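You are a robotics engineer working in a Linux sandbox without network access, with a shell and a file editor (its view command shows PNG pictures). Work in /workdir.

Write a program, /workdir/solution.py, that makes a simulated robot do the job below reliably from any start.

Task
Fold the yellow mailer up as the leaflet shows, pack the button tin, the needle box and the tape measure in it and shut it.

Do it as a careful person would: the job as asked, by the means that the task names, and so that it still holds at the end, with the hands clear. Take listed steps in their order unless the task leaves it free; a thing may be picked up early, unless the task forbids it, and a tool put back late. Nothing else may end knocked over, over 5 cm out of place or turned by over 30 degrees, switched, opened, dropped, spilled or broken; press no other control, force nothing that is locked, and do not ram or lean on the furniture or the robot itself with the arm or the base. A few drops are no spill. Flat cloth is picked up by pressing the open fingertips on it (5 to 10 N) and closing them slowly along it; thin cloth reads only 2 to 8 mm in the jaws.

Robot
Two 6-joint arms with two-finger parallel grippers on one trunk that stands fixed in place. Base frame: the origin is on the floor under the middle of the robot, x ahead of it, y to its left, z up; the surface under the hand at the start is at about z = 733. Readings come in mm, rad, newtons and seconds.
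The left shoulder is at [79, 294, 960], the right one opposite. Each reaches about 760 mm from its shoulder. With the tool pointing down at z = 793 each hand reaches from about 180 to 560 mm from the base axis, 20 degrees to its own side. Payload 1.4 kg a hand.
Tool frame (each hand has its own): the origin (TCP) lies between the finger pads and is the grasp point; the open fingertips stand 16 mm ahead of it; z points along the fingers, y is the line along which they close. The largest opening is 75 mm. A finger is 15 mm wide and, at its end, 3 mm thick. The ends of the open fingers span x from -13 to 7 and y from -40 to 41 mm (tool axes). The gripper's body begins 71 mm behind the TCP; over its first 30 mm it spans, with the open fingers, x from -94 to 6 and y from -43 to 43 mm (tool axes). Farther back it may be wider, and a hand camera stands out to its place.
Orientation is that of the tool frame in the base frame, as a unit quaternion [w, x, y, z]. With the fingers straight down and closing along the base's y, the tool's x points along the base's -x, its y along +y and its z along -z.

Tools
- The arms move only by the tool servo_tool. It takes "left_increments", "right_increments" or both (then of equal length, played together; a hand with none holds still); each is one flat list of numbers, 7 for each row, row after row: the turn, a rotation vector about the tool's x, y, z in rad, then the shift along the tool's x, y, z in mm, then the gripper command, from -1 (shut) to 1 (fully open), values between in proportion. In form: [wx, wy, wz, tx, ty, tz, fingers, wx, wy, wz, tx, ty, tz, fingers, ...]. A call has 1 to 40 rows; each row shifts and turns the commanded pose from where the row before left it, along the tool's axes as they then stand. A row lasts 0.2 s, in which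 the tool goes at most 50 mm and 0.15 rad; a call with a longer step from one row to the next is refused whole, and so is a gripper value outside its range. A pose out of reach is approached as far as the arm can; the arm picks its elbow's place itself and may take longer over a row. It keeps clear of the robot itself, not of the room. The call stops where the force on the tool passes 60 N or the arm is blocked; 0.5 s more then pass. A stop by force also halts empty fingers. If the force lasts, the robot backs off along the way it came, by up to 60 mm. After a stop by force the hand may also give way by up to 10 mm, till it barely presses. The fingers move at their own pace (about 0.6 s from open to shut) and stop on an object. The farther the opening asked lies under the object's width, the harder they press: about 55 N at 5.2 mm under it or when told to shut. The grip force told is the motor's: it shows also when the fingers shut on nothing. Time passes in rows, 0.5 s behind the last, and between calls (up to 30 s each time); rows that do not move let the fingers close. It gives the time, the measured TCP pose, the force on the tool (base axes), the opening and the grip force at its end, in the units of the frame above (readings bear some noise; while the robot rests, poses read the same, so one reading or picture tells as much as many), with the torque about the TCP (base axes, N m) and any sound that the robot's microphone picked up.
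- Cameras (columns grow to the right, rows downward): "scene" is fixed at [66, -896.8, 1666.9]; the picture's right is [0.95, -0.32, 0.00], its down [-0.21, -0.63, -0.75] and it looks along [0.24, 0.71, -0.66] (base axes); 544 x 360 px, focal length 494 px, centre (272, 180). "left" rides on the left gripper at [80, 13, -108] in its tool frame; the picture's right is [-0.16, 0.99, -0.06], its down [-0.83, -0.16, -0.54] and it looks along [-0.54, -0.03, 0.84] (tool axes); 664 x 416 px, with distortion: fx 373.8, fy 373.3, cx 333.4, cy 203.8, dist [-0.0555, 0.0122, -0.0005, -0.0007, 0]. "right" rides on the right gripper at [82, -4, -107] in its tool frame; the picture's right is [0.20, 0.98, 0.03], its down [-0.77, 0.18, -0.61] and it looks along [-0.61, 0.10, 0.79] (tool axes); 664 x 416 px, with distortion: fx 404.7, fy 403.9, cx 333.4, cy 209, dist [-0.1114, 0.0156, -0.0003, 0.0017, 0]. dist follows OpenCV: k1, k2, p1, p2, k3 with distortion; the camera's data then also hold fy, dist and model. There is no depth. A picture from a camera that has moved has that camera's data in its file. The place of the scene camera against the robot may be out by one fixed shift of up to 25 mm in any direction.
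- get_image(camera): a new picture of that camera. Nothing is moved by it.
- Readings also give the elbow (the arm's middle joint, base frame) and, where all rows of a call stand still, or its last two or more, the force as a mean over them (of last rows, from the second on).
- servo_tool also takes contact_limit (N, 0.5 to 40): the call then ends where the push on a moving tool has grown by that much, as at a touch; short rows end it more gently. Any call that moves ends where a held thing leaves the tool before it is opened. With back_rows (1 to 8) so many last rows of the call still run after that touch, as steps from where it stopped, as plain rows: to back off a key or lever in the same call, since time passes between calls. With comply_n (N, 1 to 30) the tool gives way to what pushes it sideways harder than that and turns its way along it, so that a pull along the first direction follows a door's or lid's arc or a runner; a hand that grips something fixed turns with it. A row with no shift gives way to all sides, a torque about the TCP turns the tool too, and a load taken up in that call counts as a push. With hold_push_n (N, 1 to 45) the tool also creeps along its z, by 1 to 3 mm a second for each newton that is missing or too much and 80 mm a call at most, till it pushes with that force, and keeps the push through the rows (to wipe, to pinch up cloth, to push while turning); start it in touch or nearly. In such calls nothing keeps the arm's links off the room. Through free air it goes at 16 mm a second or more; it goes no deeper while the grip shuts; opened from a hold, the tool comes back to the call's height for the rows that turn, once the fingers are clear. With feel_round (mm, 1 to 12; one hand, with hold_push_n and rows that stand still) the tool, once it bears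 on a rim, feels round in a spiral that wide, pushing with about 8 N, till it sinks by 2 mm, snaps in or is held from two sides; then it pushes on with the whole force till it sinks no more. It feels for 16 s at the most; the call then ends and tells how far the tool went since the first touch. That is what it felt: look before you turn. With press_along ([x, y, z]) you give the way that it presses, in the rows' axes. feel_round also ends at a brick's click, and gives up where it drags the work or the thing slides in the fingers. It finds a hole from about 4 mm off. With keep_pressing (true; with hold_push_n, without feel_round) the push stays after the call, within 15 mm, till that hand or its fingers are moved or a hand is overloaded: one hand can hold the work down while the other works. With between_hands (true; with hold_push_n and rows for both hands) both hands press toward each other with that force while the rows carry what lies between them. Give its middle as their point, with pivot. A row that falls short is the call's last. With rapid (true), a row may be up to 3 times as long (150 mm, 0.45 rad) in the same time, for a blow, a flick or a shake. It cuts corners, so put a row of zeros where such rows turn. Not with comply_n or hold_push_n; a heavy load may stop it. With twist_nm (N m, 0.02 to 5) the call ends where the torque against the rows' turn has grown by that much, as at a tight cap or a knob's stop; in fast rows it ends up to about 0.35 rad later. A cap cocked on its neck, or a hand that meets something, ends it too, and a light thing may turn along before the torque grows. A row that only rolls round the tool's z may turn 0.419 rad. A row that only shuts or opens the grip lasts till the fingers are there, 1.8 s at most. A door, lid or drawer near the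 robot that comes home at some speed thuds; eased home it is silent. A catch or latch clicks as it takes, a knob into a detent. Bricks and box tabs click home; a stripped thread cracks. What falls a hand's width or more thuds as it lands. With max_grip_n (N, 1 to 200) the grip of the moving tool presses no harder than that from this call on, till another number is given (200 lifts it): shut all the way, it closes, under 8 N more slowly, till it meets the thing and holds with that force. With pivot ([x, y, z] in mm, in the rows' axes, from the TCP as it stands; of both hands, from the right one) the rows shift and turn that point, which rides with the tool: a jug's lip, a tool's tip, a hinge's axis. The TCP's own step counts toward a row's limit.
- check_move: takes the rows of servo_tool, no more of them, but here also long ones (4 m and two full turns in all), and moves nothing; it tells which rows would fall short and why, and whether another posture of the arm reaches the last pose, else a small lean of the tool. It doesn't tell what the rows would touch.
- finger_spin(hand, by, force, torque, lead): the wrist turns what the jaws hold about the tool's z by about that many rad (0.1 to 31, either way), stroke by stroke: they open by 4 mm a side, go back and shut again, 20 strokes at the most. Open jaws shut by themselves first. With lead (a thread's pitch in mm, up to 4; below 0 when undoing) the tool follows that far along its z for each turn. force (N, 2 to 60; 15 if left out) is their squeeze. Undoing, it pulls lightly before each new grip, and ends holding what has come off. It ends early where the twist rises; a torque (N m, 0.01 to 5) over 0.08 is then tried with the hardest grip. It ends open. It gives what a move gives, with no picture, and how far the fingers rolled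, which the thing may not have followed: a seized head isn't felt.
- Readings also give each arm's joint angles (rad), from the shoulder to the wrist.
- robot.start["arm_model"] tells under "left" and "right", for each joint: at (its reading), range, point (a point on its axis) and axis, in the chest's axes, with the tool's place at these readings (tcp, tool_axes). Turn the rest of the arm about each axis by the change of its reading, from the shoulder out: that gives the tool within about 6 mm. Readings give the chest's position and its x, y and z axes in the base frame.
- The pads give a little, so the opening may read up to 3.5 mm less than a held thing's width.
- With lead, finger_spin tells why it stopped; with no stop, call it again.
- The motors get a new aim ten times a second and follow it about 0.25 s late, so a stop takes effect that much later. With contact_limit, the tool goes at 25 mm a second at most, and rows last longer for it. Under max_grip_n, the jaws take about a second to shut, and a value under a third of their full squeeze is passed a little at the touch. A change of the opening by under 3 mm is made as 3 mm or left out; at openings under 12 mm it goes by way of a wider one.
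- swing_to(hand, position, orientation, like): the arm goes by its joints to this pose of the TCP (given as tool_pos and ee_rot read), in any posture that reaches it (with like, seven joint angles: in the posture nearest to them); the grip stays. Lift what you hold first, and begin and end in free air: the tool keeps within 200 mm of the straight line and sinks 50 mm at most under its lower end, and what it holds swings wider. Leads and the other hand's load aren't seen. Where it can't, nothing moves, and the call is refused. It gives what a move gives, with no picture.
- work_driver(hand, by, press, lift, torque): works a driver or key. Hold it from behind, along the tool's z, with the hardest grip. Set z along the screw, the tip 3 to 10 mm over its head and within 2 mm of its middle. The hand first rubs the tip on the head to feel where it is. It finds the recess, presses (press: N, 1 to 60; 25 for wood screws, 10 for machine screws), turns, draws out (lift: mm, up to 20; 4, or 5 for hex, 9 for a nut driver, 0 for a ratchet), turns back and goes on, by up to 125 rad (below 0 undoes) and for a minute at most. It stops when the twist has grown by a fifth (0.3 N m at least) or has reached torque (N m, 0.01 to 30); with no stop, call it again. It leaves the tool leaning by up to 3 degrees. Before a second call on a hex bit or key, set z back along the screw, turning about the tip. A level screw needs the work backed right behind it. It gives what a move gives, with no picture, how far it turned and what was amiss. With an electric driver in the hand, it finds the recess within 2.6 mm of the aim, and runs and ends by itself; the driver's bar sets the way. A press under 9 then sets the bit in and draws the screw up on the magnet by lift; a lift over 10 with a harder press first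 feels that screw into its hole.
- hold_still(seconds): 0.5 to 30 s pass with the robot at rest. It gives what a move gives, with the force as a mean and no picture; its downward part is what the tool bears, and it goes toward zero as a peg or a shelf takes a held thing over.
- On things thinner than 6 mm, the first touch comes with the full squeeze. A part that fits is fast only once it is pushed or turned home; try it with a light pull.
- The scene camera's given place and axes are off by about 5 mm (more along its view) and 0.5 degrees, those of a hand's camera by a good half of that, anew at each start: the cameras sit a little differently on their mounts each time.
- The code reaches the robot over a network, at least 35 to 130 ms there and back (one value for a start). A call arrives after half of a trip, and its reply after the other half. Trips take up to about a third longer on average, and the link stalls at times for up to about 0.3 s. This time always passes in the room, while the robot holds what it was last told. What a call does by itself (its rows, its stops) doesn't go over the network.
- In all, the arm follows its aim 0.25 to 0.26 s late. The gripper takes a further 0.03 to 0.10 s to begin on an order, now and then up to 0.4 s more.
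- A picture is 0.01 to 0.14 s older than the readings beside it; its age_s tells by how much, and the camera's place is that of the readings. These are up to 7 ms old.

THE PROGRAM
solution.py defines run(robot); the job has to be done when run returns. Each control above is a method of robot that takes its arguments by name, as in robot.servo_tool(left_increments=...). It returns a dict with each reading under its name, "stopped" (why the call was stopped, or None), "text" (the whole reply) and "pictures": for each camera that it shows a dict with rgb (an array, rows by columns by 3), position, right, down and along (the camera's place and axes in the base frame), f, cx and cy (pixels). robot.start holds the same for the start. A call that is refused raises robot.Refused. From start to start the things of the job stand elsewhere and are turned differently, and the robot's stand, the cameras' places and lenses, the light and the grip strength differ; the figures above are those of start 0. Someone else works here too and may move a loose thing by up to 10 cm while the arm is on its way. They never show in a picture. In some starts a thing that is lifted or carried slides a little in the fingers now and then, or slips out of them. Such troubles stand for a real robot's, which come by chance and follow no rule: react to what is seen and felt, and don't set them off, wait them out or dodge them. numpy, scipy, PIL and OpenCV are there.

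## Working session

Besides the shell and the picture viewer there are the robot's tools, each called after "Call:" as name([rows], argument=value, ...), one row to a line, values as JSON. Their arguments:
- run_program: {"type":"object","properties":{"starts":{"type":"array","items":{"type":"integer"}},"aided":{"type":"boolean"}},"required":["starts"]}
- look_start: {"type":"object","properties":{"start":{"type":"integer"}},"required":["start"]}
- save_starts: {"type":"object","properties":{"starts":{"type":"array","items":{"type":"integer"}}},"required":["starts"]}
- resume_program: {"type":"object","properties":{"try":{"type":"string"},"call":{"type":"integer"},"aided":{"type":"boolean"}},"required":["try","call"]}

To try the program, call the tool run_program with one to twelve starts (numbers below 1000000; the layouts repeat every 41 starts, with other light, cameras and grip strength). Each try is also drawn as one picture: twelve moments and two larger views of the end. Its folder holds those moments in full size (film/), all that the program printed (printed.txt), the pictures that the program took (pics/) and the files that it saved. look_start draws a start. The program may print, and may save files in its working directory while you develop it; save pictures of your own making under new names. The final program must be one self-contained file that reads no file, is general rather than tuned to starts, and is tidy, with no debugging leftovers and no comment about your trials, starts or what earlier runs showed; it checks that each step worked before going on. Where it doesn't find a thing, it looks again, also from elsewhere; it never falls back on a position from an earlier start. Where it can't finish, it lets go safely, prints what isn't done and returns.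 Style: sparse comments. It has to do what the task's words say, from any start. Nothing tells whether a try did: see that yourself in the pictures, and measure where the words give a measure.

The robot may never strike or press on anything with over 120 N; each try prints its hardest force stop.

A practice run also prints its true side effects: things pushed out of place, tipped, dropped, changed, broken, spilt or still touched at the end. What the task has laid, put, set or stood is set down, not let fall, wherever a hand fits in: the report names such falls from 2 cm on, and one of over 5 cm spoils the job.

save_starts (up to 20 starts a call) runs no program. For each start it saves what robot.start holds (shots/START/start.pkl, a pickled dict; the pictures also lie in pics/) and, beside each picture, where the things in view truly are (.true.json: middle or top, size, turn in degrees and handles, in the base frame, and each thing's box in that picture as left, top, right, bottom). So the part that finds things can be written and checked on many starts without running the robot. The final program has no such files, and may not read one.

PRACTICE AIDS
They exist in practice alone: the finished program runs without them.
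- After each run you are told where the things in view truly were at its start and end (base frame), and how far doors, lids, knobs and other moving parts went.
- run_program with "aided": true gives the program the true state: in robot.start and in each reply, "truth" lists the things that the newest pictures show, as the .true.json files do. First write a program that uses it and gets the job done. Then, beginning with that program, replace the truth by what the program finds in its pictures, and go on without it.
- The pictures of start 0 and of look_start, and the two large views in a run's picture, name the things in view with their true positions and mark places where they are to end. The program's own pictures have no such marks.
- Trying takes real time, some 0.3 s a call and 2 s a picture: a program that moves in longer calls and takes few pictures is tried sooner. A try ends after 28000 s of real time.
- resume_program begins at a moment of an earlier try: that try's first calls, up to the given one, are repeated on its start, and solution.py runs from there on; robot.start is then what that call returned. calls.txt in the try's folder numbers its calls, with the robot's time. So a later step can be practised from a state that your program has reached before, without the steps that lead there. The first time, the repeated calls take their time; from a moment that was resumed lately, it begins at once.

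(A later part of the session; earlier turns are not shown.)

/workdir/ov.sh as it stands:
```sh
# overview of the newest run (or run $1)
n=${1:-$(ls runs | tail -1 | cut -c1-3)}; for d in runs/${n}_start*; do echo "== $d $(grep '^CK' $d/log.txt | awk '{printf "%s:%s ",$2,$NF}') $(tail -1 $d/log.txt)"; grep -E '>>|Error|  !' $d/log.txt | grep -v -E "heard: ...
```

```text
truly, parts that move: yellow mailer right back ear turns from 90 (shut) to 0 (open) degrees: 0 at the start, 0 to 151.3 on the way, 89.5 at the end; yellow mailer right lid wing turns from 90 (shut) to 0 (open) degrees: 0 at the start, 0 to 155 on the way, 90.5 at the end; yellow mailer right wall top turns from 90 (shut) to 0 (open) degrees: 0 at the start, 0 to 99.6 on the way, 92.6 at the end; yellow mailer right outer wall turns from 90 (shut) to 0 (open) degrees: -0 at the start, -0 to 90.5 on the way, 89.5 at the end; yellow mailer right inner wall turns from 90 (shut) to 0 (open) degrees: 0 at the start, 0 to 109.1 on the way, 86.6 at the end; yellow mailer back wall turns from 90 (shut) to 0 (open) degrees: -0 at the start, -0 to 91.4 on the way, 91.3 at the end; yellow mailer lid turns from 90 (shut) to 0 (open) degrees: -0 at the start, -1.9 to 91 on the way, 91 at the end; yellow mailer tuck flap turns from 90 (shut) to 0 (open) degrees: -0 at the start, -0.6 to 106 on the way, 88.5 at the end

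start 16: the program ran to its end; ended at 1435 s after 965 calls; force stops 0; side effects: none; picture: runs/136_start16/film.png
truly, at the start (base frame, mm): yellow mailer middle [401.0, 119.0, 726.0], turned -173.0 degrees; button tin middle [295.0, -216.0, 737.0], turned 38.0 degrees; yellow mailer inside top [402.0, 115.0, 728.0], turned -173.0 degrees; needle box middle [409.0, 359.0, 735.0], turned -145.0 degrees; tape measure middle [287.0, 324.0, 734.0], turned 53.0 degrees; yellow mailer right back ear middle [292.0, 19.0, 726.0], turned to 0.0 degrees (shut 90.0, open 0.0); yellow mailer right lid wing middle [317.0, -66.0, 726.0], turned to 0.0 degrees (shut 90.0, open 0.0); yellow mailer right wall top middle [245.0, 99.0, 726.0], turned to 0.0 degrees (shut 90.0, open 0.0); yellow mailer right outer wall middle [276.0, 103.0, 726.0], turned to -0.0 degrees (shut 90.0, open 0.0); yellow mailer right inner wall middle [215.0, 95.0, 726.0], turned to 0.0 degrees (shut 90.0, open 0.0); yellow mailer back wall middle [412.0, 33.0, 726.0], turned to -0.0 degrees (shut 90.0, open 0.0); yellow mailer lid middle [423.0, -51.0, 726.0], turned to -0.0 degrees (shut 90.0, open 0.0); yellow mailer tuck flap middle [434.0, -132.0, 726.0], turned to -0.0 degrees (shut 90.0, open 0.0); yellow mailer right front ear middle [270.0, 188.0, 726.0], turned to -0.0 degrees (shut 90.0, open 0.0); yellow mailer front wall middle [390.0, 204.0, 726.0], turned to 0.0 degrees (shut 90.0, open 0.0); yellow mailer left lid wing middle [530.0, -39.0, 726.0], turned to 0.0 degrees (shut 90.0, open 0.0)
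truly, at the end (base frame, mm): yellow mailer middle [394.0, -5.0, 726.0], turned -82.0 degrees; yellow mailer left wall top middle [381.0, 90.0, 781.0], turned to 93.6 degrees (shut 90.0, open 0.0); yellow mailer right wall top middle [408.0, -99.0, 781.0], turned to 93.1 degrees (shut 90.0, open 0.0); yellow mailer left outer wall middle [381.0, 93.0, 754.0], turned to 89.5 degrees (shut 90.0, open 0.0); yellow mailer left lid wing middle [382.0, 82.0, 759.0], turned to 88.9 degrees (shut 90.0, open 0.0); yellow mailer left inner wall middle [382.0, 86.0, 754.0], turned to 85.7 degrees (shut 90.0, open 0.0); yellow mailer right outer wall middle [408.0, -102.0, 754.0], turned to 89.5 degrees (shut 90.0, open 0.0); yellow mailer right lid wing middle [406.0, -90.0, 759.0], turned to 91.5 degrees (shut 90.0, open 0.0); yellow mailer right inner wall middle [407.0, -95.0, 754.0], turned to 86.2 degrees (shut 90.0, open 0.0); yellow mailer lid middle [395.0, -5.0, 779.0], turned to 91.5 degrees (shut 90.0, open 0.0); yellow mailer front wall middle [336.0, -13.0, 754.0], turned to 89.6 degrees (shut 90.0, open 0.0); yellow mailer tuck flap middle [339.0, -13.0, 753.0], turned to 88.0 degrees (shut 90.0, open 0.0); yellow mailer back wall middle [452.0, 3.0, 754.0], turned to 90.8 degrees (shut 90.0, open 0.0); leaflet middle [755.0, 65.0, 858.0], turned -85.0 degrees
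truly, parts that move: yellow mailer right back ear turns from 90 (shut) to 0 (open) degrees: 0 at the start, 0 to 147.2 on the way, 89.5 at the end; yellow mailer right lid wing turns from 90 (shut) to 0 (open) degrees: 0 at the start, 0 to 156.8 on the way, 91.5 at the end; yellow mailer right wall top turns from 90 (shut) to 0 (open) degrees: 0 at the start, 0 to 99.6 on the way, 93.1 at the end; yellow mailer right outer wall turns from 90 (shut) to 0 (open) degrees: -0 at the start, -0 to 90.5 on the way, 89.5 at the end; yellow mailer right inner wall turns from 90 (shut) to 0 (open) degrees: 0 at the start, 0 to 99 on the way, 86.2 at the end; yellow mailer back wall turns from 90 (shut) to 0 (open) degrees: -0 at the start, -0 to 91.4 on the way, 90.8 at the end; yellow mailer lid turns from 90 (shut) to 0 (open) degrees: -0 at the start, -3.3 to 91.5 on the way, 91.5 at the end; yellow mailer tuck flap turns from 90 (shut) to 0 (open) degrees: -0 at the start, -0.8 to 104.7 on the way, 88 at the end

start 27: the program ran to its end; ended at 822 s after 533 calls; force stops 0; side effects: none; picture: runs/136_start27/film.png
truly, at the start (base frame, mm): yellow mailer middle [291.0, -103.0, 736.0], turned -62.0 degrees; button tin middle [499.0, -263.0, 746.0], turned -15.0 degrees; yellow mailer inside top [294.0, -101.0, 737.0], turned -62.0 degrees; needle box middle [460.0, 247.0, 744.0], turned -91.0 degrees; tape measure middle [238.0, 278.0, 744.0], turned -82.0 degrees; yellow mailer left back ear middle [308.0, 44.0, 736.0], turned to 0.0 degrees (shut 90.0, open 0.0); yellow mailer left lid wing middle [392.0, 74.0, 736.0], turned to 0.0 degrees (shut 90.0, open 0.0); yellow mailer back wall middle [367.0, -61.0, 736.0], turned to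 -0.0 degrees (shut 90.0, open 0.0); yellow mailer right outer wall middle [351.0, -214.0, 736.0], turned to -0.0 degrees (shut 90.0, open 0.0); yellow mailer front wall middle [215.0, -144.0, 736.0], turned to 0.0 degrees (shut 90.0, open 0.0); yellow mailer left inner wall middle [202.0, 62.0, 736.0], turned to 0.0 degrees (shut 90.0, open 0.0); yellow mailer left wall top middle [216.0, 35.0, 736.0], turned to 0.0 degrees (shut 90.0, open 0.0); yellow mailer right back ear middle [423.0, -168.0, 736.0], turned to 0.0 degrees (shut 90.0, open 0.0); yellow mailer left outer wall middle [231.0, 8.0, 736.0], turned to -0.0 degrees (shut 90.0, open 0.0); yellow mailer right wall top middle [366.0, -241.0, 736.0], turned to 0.0 degrees (shut 90.0, open 0.0); yellow mailer right front ear middle [274.0, -250.0, 736.0], turned to -0.0 degrees (shut 90.0, open 0.0)
truly, at the end (base frame, mm): yellow mailer middle [314.0, 5.0, 736.0], turned -85.0 degrees; button tin middle [412.0, -377.0, 746.0], turned -42.0 degrees; yellow mailer inside top [318.0, 6.0, 737.0], turned -85.0 degrees; needle box middle [390.0, 494.0, 744.0], turned 30.0 degrees; tape measure middle [394.0, 394.0, 744.0], turned 16.0 degrees; yellow mailer left inner wall middle [298.0, 192.0, 736.0], turned to 0.0 degrees (shut 90.0, open 0.0); yellow mailer right front ear middle [239.0, -123.0, 736.0], turned to 0.0 degrees (shut 90.0, open 0.0); yellow mailer left wall top middle [300.0, 161.0, 736.0], turned to -0.0 degrees (shut 90.0, open 0.0); yellow mailer left front ear middle [218.0, 118.0, 736.0], turned to 0.0 degrees (shut 90.0, open 0.0); yellow mailer left outer wall middle [303.0, 131.0, 736.0], turned to 0.0 degrees (shut 90.0, open 0.0); yellow mailer right wall top middle [327.0, -151.0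, 736.0], turned to 0.1 degrees (shut 90.0, open 0.0); yellow mailer right inner wall middle [329.0, -181.0, 736.0], turned to -0.0 degrees (shut 90.0, open 0.0); yellow mailer right outer wall middle [324.0, -120.0, 736.0], turned to 0.0 degrees (shut 90.0, open 0.0); yellow mailer left back ear middle [373.0, 106.0, 772.0], turned to 88.8 degrees (shut 90.0, open 0.0); yellow mailer right back ear middle [389.0, -85.0, 772.0], turned to 87.8 degrees (shut 90.0, open 0.0); yellow mailer front wall middle [228.0, -2.0, 736.0], turned to 0.0 degrees (shut 90.0, open 0.0)
truly, parts that move: yellow mailer left back ear turns from 90 (shut) to 0 (open) degrees: 0 at the start, 0 to 151.6 on the way, 88.8 at the end; yellow mailer left lid wing turns from 90 (shut) to 0 (open) degrees: 0 at the start, 0 to 0 on the way, 0 at the end; yellow mailer back wall turns from 90 (shut) to 0 (open) degrees: -0 at the start, -0 to 67.2 on the way, 32.2 at the end; yellow mailer right outer wall turns from 90 (shut) to 0 (open) degrees: -0 at the start, -0 to -0 on the way, 0 at the end; yellow mailer front wall turns from 90 (shut) to 0 (open) degrees: 0 at the start, 0 to 0 on the way, 0 at the end; yellow mailer left inner wall turns from 90 (shut) to 0 (open) degrees: 0 at the start, 0 to 0 on the way, 0 at the end; yellow mailer left wall top turns from 90 (shut) to 0 (open) degrees: 0 at the start, 0 to 0 on the way, -0 at the end; yellow mailer right back ear turns from 90 (shut) to 0 (open) degrees: 0 at the start, 0 to 149.7 on the way, 87.8 at the end

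start 83: the program ran to its end; ended at 1461 s after 1000 calls; force stops 0; side effects: none; picture: runs/136_start83/film.png
truly, at the start (base frame, mm): yellow mailer middle [433.0, 0.0, 728.0], turned -83.0 degrees; button tin middle [448.0, 339.0, 739.0], turned -164.0 degrees; yellow mailer inside top [437.0, 1.0, 730.0], turned -83.0 degrees; needle box middle [546.0, 213.0, 738.0], turned 33.0 degrees; tape measure middle [559.0, -429.0, 736.0], turned 149.0 degrees; yellow mailer right front ear middle [364.0, -131.0, 728.0], turned to -0.0 degrees (shut 90.0, open 0.0); yellow mailer front wall middle [348.0, -11.0, 728.0], turned to 0.0 degrees (shut 90.0, open 0.0); yellow mailer right outer wall middle [449.0, -125.0, 728.0], turned to -0.0 degrees (shut 90.0, open 0.0); yellow mailer right wall top middle [453.0, -155.0, 728.0], turned to 0.0 degrees (shut 90.0, open 0.0); yellow mailer right inner wall middle [457.0, -186.0, 728.0], turned to 0.0 degrees (shut 90.0, open 0.0); yellow mailer left front ear middle [333.0, 109.0, 728.0], turned to -0.0 degrees (shut 90.0, open 0.0); yellow mailer left wall top middle [413.0, 156.0, 728.0], turned to 0.0 degrees (shut 90.0, open 0.0); yellow mailer left inner wall middle [410.0, 186.0, 728.0], turned to 0.0 degrees (shut 90.0, open 0.0); yellow mailer left outer wall middle [417.0, 125.0, 728.0], turned to -0.0 degrees (shut 90.0, open 0.0); yellow mailer right back ear middle [533.0, -109.0, 728.0], turned to 0.0 degrees (shut 90.0, open 0.0); yellow mailer back wall middle [519.0, 11.0, 728.0], turned to -0.0 degrees (shut 90.0, open 0.0)
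truly, at the end (base frame, mm): yellow mailer middle [388.0, -6.0, 728.0], turned -92.0 degrees; yellow mailer right wall top middle [385.0, -101.0, 783.0], turned to 92.3 degrees (shut 90.0, open 0.0); yellow mailer left wall top middle [391.0, 89.0, 783.0], turned to 93.5 degrees (shut 90.0, open 0.0); yellow mailer right outer wall middle [385.0, -104.0, 756.0], turned to 89.5 degrees (shut 90.0, open 0.0); yellow mailer right lid wing middle [386.0, -92.0, 761.0], turned to 92.3 degrees (shut 90.0, open 0.0); yellow mailer left outer wall middle [392.0, 93.0, 756.0], turned to 89.5 degrees (shut 90.0, open 0.0); yellow mailer right inner wall middle [386.0, -97.0, 756.0], turned to 87.0 degrees (shut 90.0, open 0.0); yellow mailer left lid wing middle [391.0, 81.0, 761.0], turned to 88.9 degrees (shut 90.0, open 0.0); yellow mailer left inner wall middle [391.0, 85.0, 756.0], turned to 85.7 degrees (shut 90.0, open 0.0); yellow mailer lid middle [389.0, -6.0, 781.0], turned to 91.5 degrees (shut 90.0, open 0.0); yellow mailer front wall middle [329.0, -4.0, 756.0], turned to 89.4 degrees (shut 90.0, open 0.0); yellow mailer tuck flap middle [332.0, -4.0, 755.0], turned to 88.0 degrees (shut 90.0, open 0.0); yellow mailer back wall middle [447.0, -8.0, 756.0], turned to 90.8 degrees (shut 90.0, open 0.0)
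truly, parts that move: yellow mailer right front ear turns from 90 (shut) to 0 (open) degrees: -0 at the start, -27.9 to 157.2 on the way, 89.5 at the end; yellow mailer front wall turns from 90 (shut) to 0 (open) degrees: 0 at the start, 0 to 146.7 on the way, 89.4 at the end; yellow mailer right outer wall turns from 90 (shut) to 0 (open) degrees: -0 at the start, -0 to 90.5 on the way, 89.5 at the end; yellow mailer right wall top turns from 90 (shut) to 0 (open) degrees: 0 at the start, 0 to 99.5 on the way, 92.3 at the end; yellow mailer right inner wall turns from 90 (shut) to 0 (open) degrees: 0 at the start, 0 to 109.5 on the way, 87 at the end; yellow mailer left front ear turns from 90 (shut) to 0 (open) degrees: -0 at the start, -27.9 to 159.2 on the way, 89.5 at the end; yellow mailer left wall top turns from 90 (shut) to 0 (open) degrees: 0 at the start, 0 to 99.7 on the way, 93.5 at the end; yellow mailer left inner wall turns from 90 (shut) to 0 (open) degrees: 0 at the start, 0 to 109.3 on the way, 85.7 at the end

start 87: the program ran to its end; ended at 1578 s after 1056 calls; force stops 0; side effects: none; picture: runs/136_start87/film.png
truly, at the start (base frame, mm): yellow mailer middle [391.0, -244.0, 727.0], turned 21.0 degrees; button tin middle [266.0, 150.0, 737.0], turned 96.0 degrees; yellow mailer inside top [389.0, -241.0, 728.0], turned 21.0 degrees; needle box middle [343.0, 86.0, 735.0], turned 140.0 degrees; tape measure middle [327.0, -454.0, 735.0], turned 141.0 degrees; yellow mailer left front ear middle [309.0, -368.0, 727.0], turned to -0.0 degrees (shut 90.0, open 0.0); yellow mailer front wall middle [422.0, -325.0, 727.0], turned to 0.0 degrees (shut 90.0, open 0.0); yellow mailer tuck flap middle [300.0, -9.0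, 727.0], turned to -0.0 degrees (shut 90.0, open 0.0); yellow mailer left outer wall middle [273.0, -290.0, 727.0], turned to -0.0 degrees (shut 90.0, open 0.0); yellow mailer lid middle [329.0, -84.0, 727.0], turned to -0.0 degrees (shut 90.0, open 0.0); yellow mailer left wall top middle [244.0, -301.0, 727.0], turned to 0.0 degrees (shut 90.0, open 0.0); yellow mailer left lid wing middle [228.0, -122.0, 727.0], turned to 0.0 degrees (shut 90.0, open 0.0); yellow mailer left inner wall middle [216.0, -312.0, 727.0], turned to 0.0 degrees (shut 90.0, open 0.0); yellow mailer right lid wing middle [428.0, -44.0, 727.0], turned to 0.0 degrees (shut 90.0, open 0.0); yellow mailer back wall middle [359.0, -164.0, 727.0], turned to -0.0 degrees (shut 90.0, open 0.0); yellow mailer left back ear middle [247.0, -209.0, 727.0], turned to 0.0 degrees (shut 90.0, open 0.0)
truly, at the end (base frame, mm): yellow mailer middle [398.0, -1.0, 727.0], turned -86.0 degrees; yellow mailer left wall top middle [391.0, 94.0, 782.0], turned to 92.6 degrees (shut 90.0, open 0.0); yellow mailer right wall top middle [405.0, -96.0, 782.0], turned to 92.3 degrees (shut 90.0, open 0.0); yellow mailer left outer wall middle [391.0, 97.0, 755.0], turned to 89.5 degrees (shut 90.0, open 0.0); yellow mailer right outer wall middle [406.0, -100.0, 755.0], turned to 89.5 degrees (shut 90.0, open 0.0); yellow mailer left lid wing middle [391.0, 86.0, 759.0], turned to 88.9 degrees (shut 90.0, open 0.0); yellow mailer right lid wing middle [405.0, -89.0, 759.0], turned to 88.9 degrees (shut 90.0, open 0.0); yellow mailer left inner wall middle [391.0, 90.0, 755.0], turned to 86.7 degrees (shut 90.0, open 0.0); yellow mailer right inner wall middle [405.0, -93.0, 755.0], turned to 87.0 degrees (shut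 90.0, open 0.0); yellow mailer lid middle [399.0, -1.0, 780.0], turned to 91.2 degrees (shut 90.0, open 0.0); yellow mailer front wall middle [339.0, -6.0, 754.0], turned to 89.3 degrees (shut 90.0, open 0.0); yellow mailer back wall middle [457.0, 3.0, 755.0], turned to 91.1 degrees (shut 90.0, open 0.0); leaflet middle [741.0, -47.0, 858.0], turned -88.0 degrees
truly, parts that move: yellow mailer left front ear turns from 90 (shut) to 0 (open) degrees: -0 at the start, -26.3 to 151.5 on the way, 89.5 at the end; yellow mailer front wall turns from 90 (shut) to 0 (open) degrees: 0 at the start, 0 to 145.7 on the way, 89.3 at the end; yellow mailer tuck flap turns from 90 (shut) to 0 (open) degrees: -0 at the start, -0.1 to 125.1 on the way, 88.3 at the end; yellow mailer left outer wall turns from 90 (shut) to 0 (open) degrees: -0 at the start, -0 to 90.5 on the way, 89.5 at the end; yellow mailer lid turns from 90 (shut) to 0 (open) degrees: -0 at the start, -2.9 to 91.2 on the way, 91.2 at the end; yellow mailer left wall top turns from 90 (shut) to 0 (open) degrees: 0 at the start, 0 to 99.7 on the way, 92.6 at the end; yellow mailer left lid wing turns from 90 (shut) to 0 (open) degrees: 0 at the start, -0.7 to 148.5 on the way, 88.9 at the end; yellow mailer left inner wall turns from 90 (shut) to 0 (open) degrees: 0 at the start, 0 to 108.7 on the way, 86.7 at the end

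start 90: the program ran to its end; ended at 1426 s after 920 calls; force stops 0; side effects: none; picture: runs/136_start90/film.png
truly, at the start (base frame, mm): yellow mailer middle [353.0, -96.0, 737.0], turned -76.0 degrees; button tin middle [445.0, 303.0, 748.0], turned 2.0 degrees; yellow mailer inside top [356.0, -95.0, 739.0], turned -76.0 degrees; needle box middle [254.0, 182.0, 746.0], turned -10.0 degrees; tape measure middle [679.0, -266.0, 745.0], turned 151.0 degrees; yellow mailer left inner wall middle [306.0, 85.0, 737.0], turned to 0.0 degrees (shut 90.0, open 0.0); yellow mailer left wall top middle [314.0, 56.0, 737.0], turned to 0.0 degrees (shut 90.0, open 0.0); yellow mailer right outer wall middle [384.0, -218.0, 737.0], turned to -0.0 degrees (shut 90.0, open 0.0); yellow mailer left outer wall middle [321.0, 26.0, 737.0], turned to -0.0 degrees (shut 90.0, open 0.0); yellow mailer right wall top middle [391.0, -248.0, 737.0], turned to 0.0 degrees (shut 90.0, open 0.0); yellow mailer right front ear middle [300.0, -234.0, 737.0], turned to -0.0 degrees (shut 90.0, open 0.0); yellow mailer front wall middle [269.0, -117.0, 737.0], turned to 0.0 degrees (shut 90.0, open 0.0); yellow mailer right back ear middle [465.0, -192.0, 737.0], turned to 0.0 degrees (shut 90.0, open 0.0); yellow mailer back wall middle [437.0, -75.0, 737.0], turned to -0.0 degrees (shut 90.0, open 0.0); yellow mailer left back ear middle [405.0, 42.0, 737.0], turned to 0.0 degrees (shut 90.0, open 0.0); yellow mailer right inner wall middle [399.0, -278.0, 737.0], turned to 0.0 degrees (shut 90.0, open 0.0)
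truly, at the end (base frame, mm): yellow mailer middle [406.0, 4.0, 737.0], turned -87.0 degrees; yellow mailer right wall top middle [411.0, -91.0, 792.0], turned to 92.4 degrees (shut 90.0, open 0.0); yellow mailer left wall top middle [401.0, 100.0, 792.0], turned to 92.6 degrees (shut 90.0, open 0.0); yellow mailer right outer wall middle [412.0, -94.0, 765.0], turned to 89.5 degrees (shut 90.0, open 0.0); yellow mailer right lid wing middle [411.0, -83.0, 770.0], turned to 88.9 degrees (shut 90.0, open 0.0); yellow mailer left outer wall middle [401.0, 103.0, 765.0], turned to 89.5 degrees (shut 90.0, open 0.0); yellow mailer right inner wall middle [411.0, -87.0, 765.0], turned to 86.9 degrees (shut 90.0, open 0.0); yellow mailer left lid wing middle [401.0, 92.0, 770.0], turned to 88.9 degrees (shut 90.0, open 0.0); yellow mailer left inner wall middle [401.0, 96.0, 765.0], turned to 86.7 degrees (shut 90.0, open 0.0); yellow mailer lid middle [407.0, 5.0, 790.0], turned to 91.1 degrees (shut 90.0, open 0.0); yellow mailer front wall middle [347.0, 1.0, 765.0], turned to 89.2 degrees (shut 90.0, open 0.0); yellow mailer tuck flap middle [350.0, 1.0, 764.0], turned to 88.4 degrees (shut 90.0, open 0.0); yellow mailer back wall middle [464.0, 8.0, 765.0], turned to 91.2 degrees (shut 90.0, open 0.0)
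truly, parts that move: yellow mailer left inner wall turns from 90 (shut) to 0 (open) degrees: 0 at the start, 0 to 108.2 on the way, 86.7 at the end; yellow mailer left wall top turns from 90 (shut) to 0 (open) degrees: 0 at the start, 0 to 99.7 on the way, 92.6 at the end; yellow mailer right outer wall turns from 90 (shut) to 0 (open) degrees: -0 at the start, -0 to 90.5 on the way, 89.5 at the end; yellow mailer left outer wall turns from 90 (shut) to 0 (open) degrees: -0 at the start, -0 to 90.5 on the way, 89.5 at the end; yellow mailer right wall top turns from 90 (shut) to 0 (open) degrees: 0 at the start, 0 to 99.4 on the way, 92.4 at the end; yellow mailer right front ear turns from 90 (shut) to 0 (open) degrees: -0 at the start, -29.9 to 155.6 on the way, 89.5 at the end; yellow mailer front wall turns from 90 (shut) to 0 (open) degrees: 0 at the start, 0 to 147.3 on the way, 89.2 at the end; yellow mailer right back ear turns from 90 (shut) to 0 (open) degrees: 0 at the start, 0 to 151.2 on the way, 89.5 at the end

start 93: the program ran to its end; ended at 1504 s after 1013 calls; force stops 0; side effects: none; picture: runs/136_start93/film.png
truly, at the start (base frame, mm): yellow mailer middle [417.0, -107.0, 741.0], turned -125.0 degrees; button tin middle [351.0, -388.0, 751.0], turned 146.0 degrees; yellow mailer inside top [420.0, -109.0, 742.0], turned -125.0 degrees; needle box middle [528.0, 241.0, 749.0], turned 44.0 degrees; tape measure middle [293.0, 161.0, 749.0], turned -6.0 degrees; yellow mailer left front ear middle [417.0, 41.0, 741.0], turned to -0.0 degrees (shut 90.0, open 0.0); yellow mailer right front ear middle [277.0, -156.0, 741.0], turned to -0.0 degrees (shut 90.0, open 0.0); yellow mailer right outer wall middle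 [344.0, -210.0, 741.0], turned to -0.0 degrees (shut 90.0, open 0.0); yellow mailer right wall top middle [326.0, -235.0, 741.0], turned to 0.0 degrees (shut 90.0, open 0.0); yellow mailer front wall middle [346.0, -57.0, 741.0], turned to 0.0 degrees (shut 90.0, open 0.0); yellow mailer right inner wall middle [309.0, -260.0, 741.0], turned to 0.0 degrees (shut 90.0, open 0.0); yellow mailer right back ear middle [417.0, -255.0, 741.0], turned to 0.0 degrees (shut 90.0, open 0.0); yellow mailer left outer wall middle [489.0, -4.0, 741.0], turned to -0.0 degrees (shut 90.0, open 0.0); yellow mailer left wall top middle [507.0, 22.0, 741.0], turned to 0.0 degrees (shut 90.0, open 0.0); yellow mailer left inner wall middle [525.0, 46.0, 741.0], turned to 0.0 degrees (shut 90.0, open 0.0); yellow mailer back wall middle [487.0, -157.0, 741.0], turned to -0.0 degrees (shut 90.0, open 0.0)
truly, at the end (base frame, mm): yellow mailer middle [407.0, 13.0, 741.0], turned -84.0 degrees; yellow mailer left wall top middle [397.0, 107.0, 796.0], turned to 93.6 degrees (shut 90.0, open 0.0); yellow mailer right wall top middle [417.0, -82.0, 796.0], turned to 92.6 degrees (shut 90.0, open 0.0); yellow mailer left outer wall middle [396.0, 111.0, 769.0], turned to 89.5 degrees (shut 90.0, open 0.0); yellow mailer right outer wall middle [417.0, -85.0, 769.0], turned to 89.5 degrees (shut 90.0, open 0.0); yellow mailer left lid wing middle [397.0, 99.0, 773.0], turned to 90.6 degrees (shut 90.0, open 0.0); yellow mailer right lid wing middle [416.0, -73.0, 773.0], turned to 91.2 degrees (shut 90.0, open 0.0); yellow mailer left inner wall middle [397.0, 104.0, 768.0], turned to 85.6 degrees (shut 90.0, open 0.0); yellow mailer right inner wall middle [416.0, -78.0, 768.0], turned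 to 86.7 degrees (shut 90.0, open 0.0); yellow mailer lid middle [407.0, 13.0, 793.0], turned to 91.2 degrees (shut 90.0, open 0.0); yellow mailer front wall middle [348.0, 7.0, 768.0], turned to 89.3 degrees (shut 90.0, open 0.0); yellow mailer tuck flap middle [351.0, 7.0, 767.0], turned to 88.4 degrees (shut 90.0, open 0.0); yellow mailer back wall middle [465.0, 19.0, 768.0], turned to 91.2 degrees (shut 90.0, open 0.0)
truly, parts that move: yellow mailer left front ear turns from 90 (shut) to 0 (open) degrees: -0 at the start, -26.4 to 150.9 on the way, 89.5 at the end; yellow mailer right front ear turns from 90 (shut) to 0 (open) degrees: -0 at the start, -26.4 to 154 on the way, 89.5 at the end; yellow mailer right outer wall turns from 90 (shut) to 0 (open) degrees: -0 at the start, -0 to 90.5 on the way, 89.5 at the end; yellow mailer right wall top turns from 90 (shut) to 0 (open) degrees: 0 at the start, 0 to 99.8 on the way, 92.6 at the end; yellow mailer front wall turns from 90 (shut) to 0 (open) degrees: 0 at the start, 0 to 145.7 on the way, 89.3 at the end; yellow mailer right inner wall turns from 90 (shut) to 0 (open) degrees: 0 at the start, 0 to 111.1 on the way, 86.7 at the end; yellow mailer right back ear turns from 90 (shut) to 0 (open) degrees: 0 at the start, 0 to 151.2 on the way, 89.5 at the end; yellow mailer left outer wall turns from 90 (shut) to 0 (open) degrees: -0 at the start, -0 to 90.5 on the way, 89.5 at the end

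start 97: the program ran to its end; ended at 1587 s after 1057 calls; force stops 0; side effects: none; picture: runs/136_start97/film.png
truly, at the start (base frame, mm): yellow mailer middle [480.0, -60.0, 731.0], turned -39.0 degrees; button tin middle [432.0, 272.0, 741.0], turned -89.0 degrees; yellow mailer inside top [482.0, -57.0, 733.0], turned -39.0 degrees; needle box middle [445.0, 187.0, 739.0], turned -163.0 degrees; tape measure middle [501.0, -347.0, 740.0], turned 117.0 degrees; yellow mailer left front ear middle [332.0, -51.0, 731.0], turned to -0.0 degrees (shut 90.0, open 0.0); yellow mailer front wall middle [426.0, -127.0, 731.0], turned to 0.0 degrees (shut 90.0, open 0.0); yellow mailer left inner wall middle [333.0, 57.0, 731.0], turned to 0.0 degrees (shut 90.0, open 0.0); yellow mailer left wall top middle [357.0, 38.0, 731.0], turned to 0.0 degrees (shut 90.0, open 0.0); yellow mailer left outer wall middle [381.0, 19.0, 731.0], turned to -0.0 degrees (shut 90.0, open 0.0); yellow mailer left back ear middle [438.0, 82.0, 731.0], turned to 0.0 degrees (shut 90.0, open 0.0); yellow mailer right front ear middle [521.0, -202.0, 731.0], turned to -0.0 degrees (shut 90.0, open 0.0); yellow mailer left lid wing middle [504.0, 142.0, 731.0], turned to 0.0 degrees (shut 90.0, open 0.0); yellow mailer right outer wall middle [578.0, -138.0, 731.0], turned to -0.0 degrees (shut 90.0, open 0.0); yellow mailer back wall middle [534.0, 8.0, 731.0], turned to -0.0 degrees (shut 90.0, open 0.0); yellow mailer right wall top middle [602.0, -157.0, 731.0], turned to 0.0 degrees (shut 90.0, open 0.0)
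truly, at the end (base frame, mm): yellow mailer middle [386.0, 3.0, 731.0], turned -90.0 degrees; yellow mailer left wall top middle [386.0, 98.0, 786.0], turned to 92.6 degrees (shut 90.0, open 0.0); yellow mailer right wall top middle [386.0, -92.0, 786.0], turned to 92.5 degrees (shut 90.0, open 0.0); yellow mailer left outer wall middle [386.0, 101.0, 759.0], turned to 89.5 degrees (shut 90.0, open 0.0); yellow mailer right outer wall middle [386.0, -96.0, 759.0], turned to 89.5 degrees (shut 90.0, open 0.0); yellow mailer left lid wing middle [386.0, 90.0, 764.0], turned to 90.3 degrees (shut 90.0, open 0.0); yellow mailer right lid wing middle [385.0, -85.0, 764.0], turned to 88.9 degrees (shut 90.0, open 0.0); yellow mailer left inner wall middle [386.0, 94.0, 759.0], turned to 86.6 degrees (shut 90.0, open 0.0); yellow mailer right inner wall middle [386.0, -89.0, 759.0], turned to 86.7 degrees (shut 90.0, open 0.0); yellow mailer lid middle [386.0, 3.0, 784.0], turned to 91.2 degrees (shut 90.0, open 0.0); yellow mailer front wall middle [327.0, 3.0, 759.0], turned to 89.3 degrees (shut 90.0, open 0.0); yellow mailer tuck flap middle [330.0, 3.0, 758.0], turned to 88.4 degrees (shut 90.0, open 0.0); yellow mailer back wall middle [444.0, 3.0, 759.0], turned to 91.1 degrees (shut 90.0, open 0.0)
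truly, parts that move: yellow mailer left front ear turns from 90 (shut) to 0 (open) degrees: -0 at the start, -27.1 to 155.9 on the way, 89.5 at the end; yellow mailer front wall turns from 90 (shut) to 0 (open) degrees: 0 at the start, 0 to 145.9 on the way, 89.3 at the end; yellow mailer left inner wall turns from 90 (shut) to 0 (open) degrees: 0 at the start, 0 to 109.2 on the way, 86.6 at the end; yellow mailer left wall top turns from 90 (shut) to 0 (open) degrees: 0 at the start, 0 to 99.6 on the way, 92.6 at the end; yellow mailer left outer wall turns from 90 (shut) to 0 (open) degrees: -0 at the start, -0 to 90.5 on the way, 89.5 at the end; yellow mailer left back ear turns from 90 (shut) to 0 (open) degrees: 0 at the start, 0 to 154 on the way, 89.5 at the end; yellow mailer right front ear turns from 90 (shut) to 0 (open) degrees: -0 at the start, -27.1 to 152.3 on the way, 89.5 at the end; yellow mailer left lid wing turns from 90 (shut) to 0 (open) degrees: 0 at the start, -0.7 to 154.7 on the way, 90.3 at the end

start 100: the program ran to its end; ended at 1526 s after 981 calls; force stops 0; side effects: none; picture: runs/136_start100/film.png
truly, at the start (base frame, mm): yellow mailer middle [452.0, 3.0, 730.0], turned -107.0 degrees; button tin middle [613.0, 144.0, 741.0], turned -12.0 degrees; yellow mailer inside top [456.0, 2.0, 731.0], turned -107.0 degrees; needle box middle [499.0, 286.0, 738.0], turned 114.0 degrees; tape measure middle [441.0, -313.0, 737.0], turned -79.0 degrees; yellow mailer left front ear middle [406.0, 143.0, 730.0], turned to -0.0 degrees (shut 90.0, open 0.0); yellow mailer right front ear middle [335.0, -88.0, 730.0], turned to -0.0 degrees (shut 90.0, open 0.0); yellow mailer left wall top middle [498.0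, 153.0, 730.0], turned to 0.0 degrees (shut 90.0, open 0.0); yellow mailer right wall top middle [406.0, -147.0, 730.0], turned to 0.0 degrees (shut 90.0, open 0.0); yellow mailer right inner wall middle [397.0, -176.0, 730.0], turned to 0.0 degrees (shut 90.0, open 0.0); yellow mailer left outer wall middle [489.0, 123.0, 730.0], turned to -0.0 degrees (shut 90.0, open 0.0); yellow mailer left inner wall middle [507.0, 182.0, 730.0], turned to 0.0 degrees (shut 90.0, open 0.0); yellow mailer right outer wall middle [415.0, -118.0, 730.0], turned to -0.0 degrees (shut 90.0, open 0.0); yellow mailer front wall middle [369.0, 28.0, 730.0], turned to 0.0 degrees (shut 90.0, open 0.0); yellow mailer right back ear middle [498.0, -138.0, 730.0], turned to 0.0 degrees (shut 90.0, open 0.0); yellow mailer left back ear middle [569.0, 93.0, 730.0], turned to 0.0 degrees (shut 90.0, open 0.0)
truly, at the end (base frame, mm): yellow mailer middle [405.0, 3.0, 730.0], turned -86.0 degrees; yellow mailer left wall top middle [398.0, 98.0, 785.0], turned to 93.4 degrees (shut 90.0, open 0.0); yellow mailer right wall top middle [411.0, -92.0, 785.0], turned to 92.7 degrees (shut 90.0, open 0.0); yellow mailer left outer wall middle [398.0, 101.0, 758.0], turned to 89.5 degrees (shut 90.0, open 0.0); yellow mailer left lid wing middle [398.0, 90.0, 763.0], turned to 88.9 degrees (shut 90.0, open 0.0); yellow mailer left inner wall middle [398.0, 94.0, 758.0], turned to 85.8 degrees (shut 90.0, open 0.0); yellow mailer right outer wall middle [412.0, -96.0, 758.0], turned to 89.5 degrees (shut 90.0, open 0.0); yellow mailer right lid wing middle [411.0, -85.0, 763.0], turned to 88.9 degrees (shut 90.0, open 0.0); yellow mailer right inner wall middle [411.0, -89.0, 758.0], turned to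 86.6 degrees (shut 90.0, open 0.0); yellow mailer lid middle [405.0, 3.0, 783.0], turned to 91.1 degrees (shut 90.0, open 0.0); yellow mailer front wall middle [345.0, -2.0, 757.0], turned to 89.2 degrees (shut 90.0, open 0.0); yellow mailer back wall middle [463.0, 7.0, 758.0], turned to 91.2 degrees (shut 90.0, open 0.0)
truly, parts that move: yellow mailer left front ear turns from 90 (shut) to 0 (open) degrees: -0 at the start, -61.7 to 159.4 on the way, 89.5 at the end; yellow mailer right front ear turns from 90 (shut) to 0 (open) degrees: -0 at the start, -61.7 to 151.8 on the way, 89.5 at the end; yellow mailer left wall top turns from 90 (shut) to 0 (open) degrees: 0 at the start, 0 to 99.6 on the way, 93.4 at the end; yellow mailer right wall top turns from 90 (shut) to 0 (open) degrees: 0 at the start, 0 to 99.8 on the way, 92.7 at the end; yellow mailer right inner wall turns from 90 (shut) to 0 (open) degrees: 0 at the start, 0 to 109 on the way, 86.6 at the end; yellow mailer left outer wall turns from 90 (shut) to 0 (open) degrees: -0 at the start, -0 to 90.5 on the way, 89.5 at the end; yellow mailer left inner wall turns from 90 (shut) to 0 (open) degrees: 0 at the start, 0 to 110.4 on the way, 85.8 at the end; yellow mailer right outer wall turns from 90 (shut) to 0 (open) degrees: -0 at the start, -0 to 90.6 on the way, 89.5 at the end

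start 106: the program ran to its end; ended at 1379 s after 895 calls; force stops 0; side effects: none; picture: runs/136_start106/film.png
truly, at the start (base frame, mm): yellow mailer middle [481.0, 20.0, 725.0], turned -135.0 degrees; button tin middle [678.0, 237.0, 736.0], turned 68.0 degrees; yellow mailer inside top [484.0, 17.0, 727.0], turned -135.0 degrees; needle box middle [512.0, 388.0, 734.0], turned 97.0 degrees; tape measure middle [700.0, -249.0, 733.0], turned 133.0 degrees; yellow mailer right inner wall middle [350.0, -114.0, 725.0], turned to 0.0 degrees (shut 90.0, open 0.0); yellow mailer right wall top middle [371.0, -92.0, 725.0], turned to 0.0 degrees (shut 90.0, open 0.0); yellow mailer right outer wall middle [393.0, -70.0, 725.0], turned to -0.0 degrees (shut 90.0, open 0.0); yellow mailer right front ear middle [336.0, -7.0, 725.0], turned to -0.0 degrees (shut 90.0, open 0.0); yellow mailer right back ear middle [457.0, -126.0, 725.0], turned to 0.0 degrees (shut 90.0, open 0.0); yellow mailer front wall middle [420.0, 80.0, 725.0], turned to 0.0 degrees (shut 90.0, open 0.0); yellow mailer right lid wing middle [529.0, -178.0, 725.0], turned to 0.0 degrees (shut 90.0, open 0.0); yellow mailer back wall middle [543.0, -41.0, 725.0], turned to -0.0 degrees (shut 90.0, open 0.0); yellow mailer left front ear middle [505.0, 166.0, 725.0], turned to -0.0 degrees (shut 90.0, open 0.0); yellow mailer lid middle [603.0, -101.0, 725.0], turned to -0.0 degrees (shut 90.0, open 0.0); yellow mailer left outer wall middle [570.0, 109.0, 725.0], turned to -0.0 degrees (shut 90.0, open 0.0)
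truly, at the end (base frame, mm): yellow mailer middle [397.0, -13.0, 725.0], turned -88.0 degrees; yellow mailer left wall top middle [393.0, 82.0, 780.0], turned to 93.6 degrees (shut 90.0, open 0.0); yellow mailer right wall top middle [401.0, -108.0, 780.0], turned to 92.9 degrees (shut 90.0, open 0.0); yellow mailer left outer wall middle [392.0, 86.0, 753.0], turned to 89.5 degrees (shut 90.0, open 0.0); yellow mailer right outer wall middle [401.0, -111.0, 753.0], turned to 89.5 degrees (shut 90.0, open 0.0); yellow mailer left lid wing middle [393.0, 74.0, 758.0], turned to 88.9 degrees (shut 90.0, open 0.0); yellow mailer right lid wing middle [401.0, -100.0, 758.0], turned to 88.9 degrees (shut 90.0, open 0.0); yellow mailer left inner wall middle [393.0, 78.0, 753.0], turned to 85.6 degrees (shut 90.0, open 0.0); yellow mailer right inner wall middle [401.0, -104.0, 753.0], turned to 86.4 degrees (shut 90.0, open 0.0); yellow mailer lid middle [397.0, -13.0, 778.0], turned to 91.4 degrees (shut 90.0, open 0.0); yellow mailer front wall middle [337.0, -15.0, 753.0], turned to 89.4 degrees (shut 90.0, open 0.0); yellow mailer tuck flap middle [341.0, -15.0, 752.0], turned to 88.1 degrees (shut 90.0, open 0.0); yellow mailer back wall middle [455.0, -10.0, 753.0], turned to 90.9 degrees (shut 90.0, open 0.0)
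truly, parts that move: yellow mailer right inner wall turns from 90 (shut) to 0 (open) degrees: 0 at the start, 0 to 98.7 on the way, 86.4 at the end; yellow mailer right wall top turns from 90 (shut) to 0 (open) degrees: 0 at the start, 0 to 99.2 on the way, 92.9 at the end; yellow mailer right outer wall turns from 90 (shut) to 0 (open) degrees: -0 at the start, -0 to 90.6 on the way, 89.5 at the end; yellow mailer right front ear turns from 90 (shut) to 0 (open) degrees: -0 at the start, -31.7 to 157.4 on the way, 89.5 at the end; yellow mailer right back ear turns from 90 (shut) to 0 (open) degrees: 0 at the start, 0 to 155.3 on the way, 89.5 at the end; yellow mailer front wall turns from 90 (shut) to 0 (open) degrees: 0 at the start, 0 to 147.7 on the way, 89.4 at the end; yellow mailer right lid wing turns from 90 (shut) to 0 (open) degrees: 0 at the start, 0 to 150.9 on the way, 88.9 at the end; yellow mailer back wall turns from 90 (shut) to 0 (open) degrees: -0 at the start, -0 to 91.4 on the way, 90.9 at the end
```

```bash
cd /workdir && wc -l src/*.py && sh ov.sh 136 | head -80
```

```text
    58 src/arm.py
   178 src/bench.py
    44 src/box.py
    58 src/cam.py
    56 src/dev.py
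   141 src/dev2.py
    37 src/e1.py
    29 src/e10.py
    15 src/e11.py
    58 src/e12.py
   218 src/e13.py
   218 src/e13_full.py
    13 src/e14.py
    14 src/e15.py
    24 src/e2.py
    13 src/e3.py
    13 src/e4.py
    27 src/e5.py
    17 src/e6.py
    17 src/e7.py
    16 src/e8.py
    50 src/e9.py
    45 src/job.py
     7 src/job0.py
    88 src/kin.py
   154 src/lid.py
   171 src/lid_old.py
    51 src/pack.py
   231 src/rig.py
    30 src/rig0.py
   342 src/setup.py
   168 src/sides.py
   126 src/sight.py
   120 src/table.py
   166 src/track.py
   181 src/walls.py
  3194 total
== runs/136_start100 0:50 1:175 2:225 3:259 4:294 5:341 6:382 7:432 8:465 9:487 10:582 11:667 12:709 13:764 14:802 15:831 16:860 17:899 18:981  real 2312s
== runs/136_start106 0:50 1:96 2:146 3:168 4:191 5:238 6:279 7:309 8:342 9:364 10:449 11:515 12:558 13:633 14:671 15:700 16:729 17:768 18:895  real 2111s
== runs/136_start16 0:50 1:209 2:259 3:281 4:304 5:351 6:392 7:421 8:454 9:476 10:557 11:636 12:680 13:752 14:791 15:820 16:849 17:888 18:965  real 2133s
== runs/136_start27 0:50 1:167 2:217 3:239 4:262  real 1186s
  >> trouble: the back wall does not stand up
  >> trouble: the back wall does not stand up
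  >> trouble: the back wall does not stand up
== runs/136_start48 0:50 1:157 2:207 3:241 4:276 5:323 6:364 7:414 8:447 9:469 10:556 11:633 12:706 13:759 14:797 15:826 16:855 17:894 18:971  real 2273s
== runs/136_start53 0:50 1:203 2:253 3:275 4:298 5:345 6:386 7:416 8:449 9:471 10:594 11:682 12:720 13:785 14:823 15:852 16:881 17:920 18:995  real 2215s
  >> tape measure: it has slipped out
  >> trouble: the left hand cannot reach [461.  98. 829.]
== runs/136_start57 0:50 1:175 2:225 3:247 4:270 5:317 6:358 7:387 8:419 9:441 10:552 11:620 12:659 13:713 14:754 15:783 16:812 17:851 18:928  real 2090s
== runs/136_start83 0:50 1:145 2:195 3:217 4:240 5:287 6:328 7:357 8:389 9:411 10:524 11:621 12:662 13:722 14:760 15:805 16:834 17:873 18:1000  real 2276s
== runs/136_start87 0:50 1:184 2:234 3:256 4:279 5:326 6:367 7:395 8:427 9:449 10:602 11:698 12:742 13:795 14:832 15:861 16:890 17:929 18:1056  real 2338s
  >> trouble: the left hand cannot reach [457.  97. 819.]
  >> trouble: the left hand cannot reach [454.  97. 819.]
== runs/136_start90 0:50 1:137 2:187 3:209 4:232 5:279 6:320 7:349 8:382 9:404 10:517 11:611 12:655 13:705 14:746 15:775 16:804 17:843 18:920  real 2168s
== runs/136_start93 0:50 1:156 2:206 3:228 4:251 5:298 6:339 7:368 8:401 9:423 10:582 11:648 12:689 13:749 14:789 15:818 16:847 17:886 18:1013  real 2292s
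== runs/136_start97 0:50 1:164 2:214 3:236 4:259 5:306 6:347 7:377 8:409 9:431 10:583 11:691 12:733 13:799 14:838 15:867 16:896 17:935 18:1057  real 2363s
  >> trouble: the left hand cannot reach [458. 101. 824.]
  >> trouble: the left hand cannot reach [453. 102. 824.]
```

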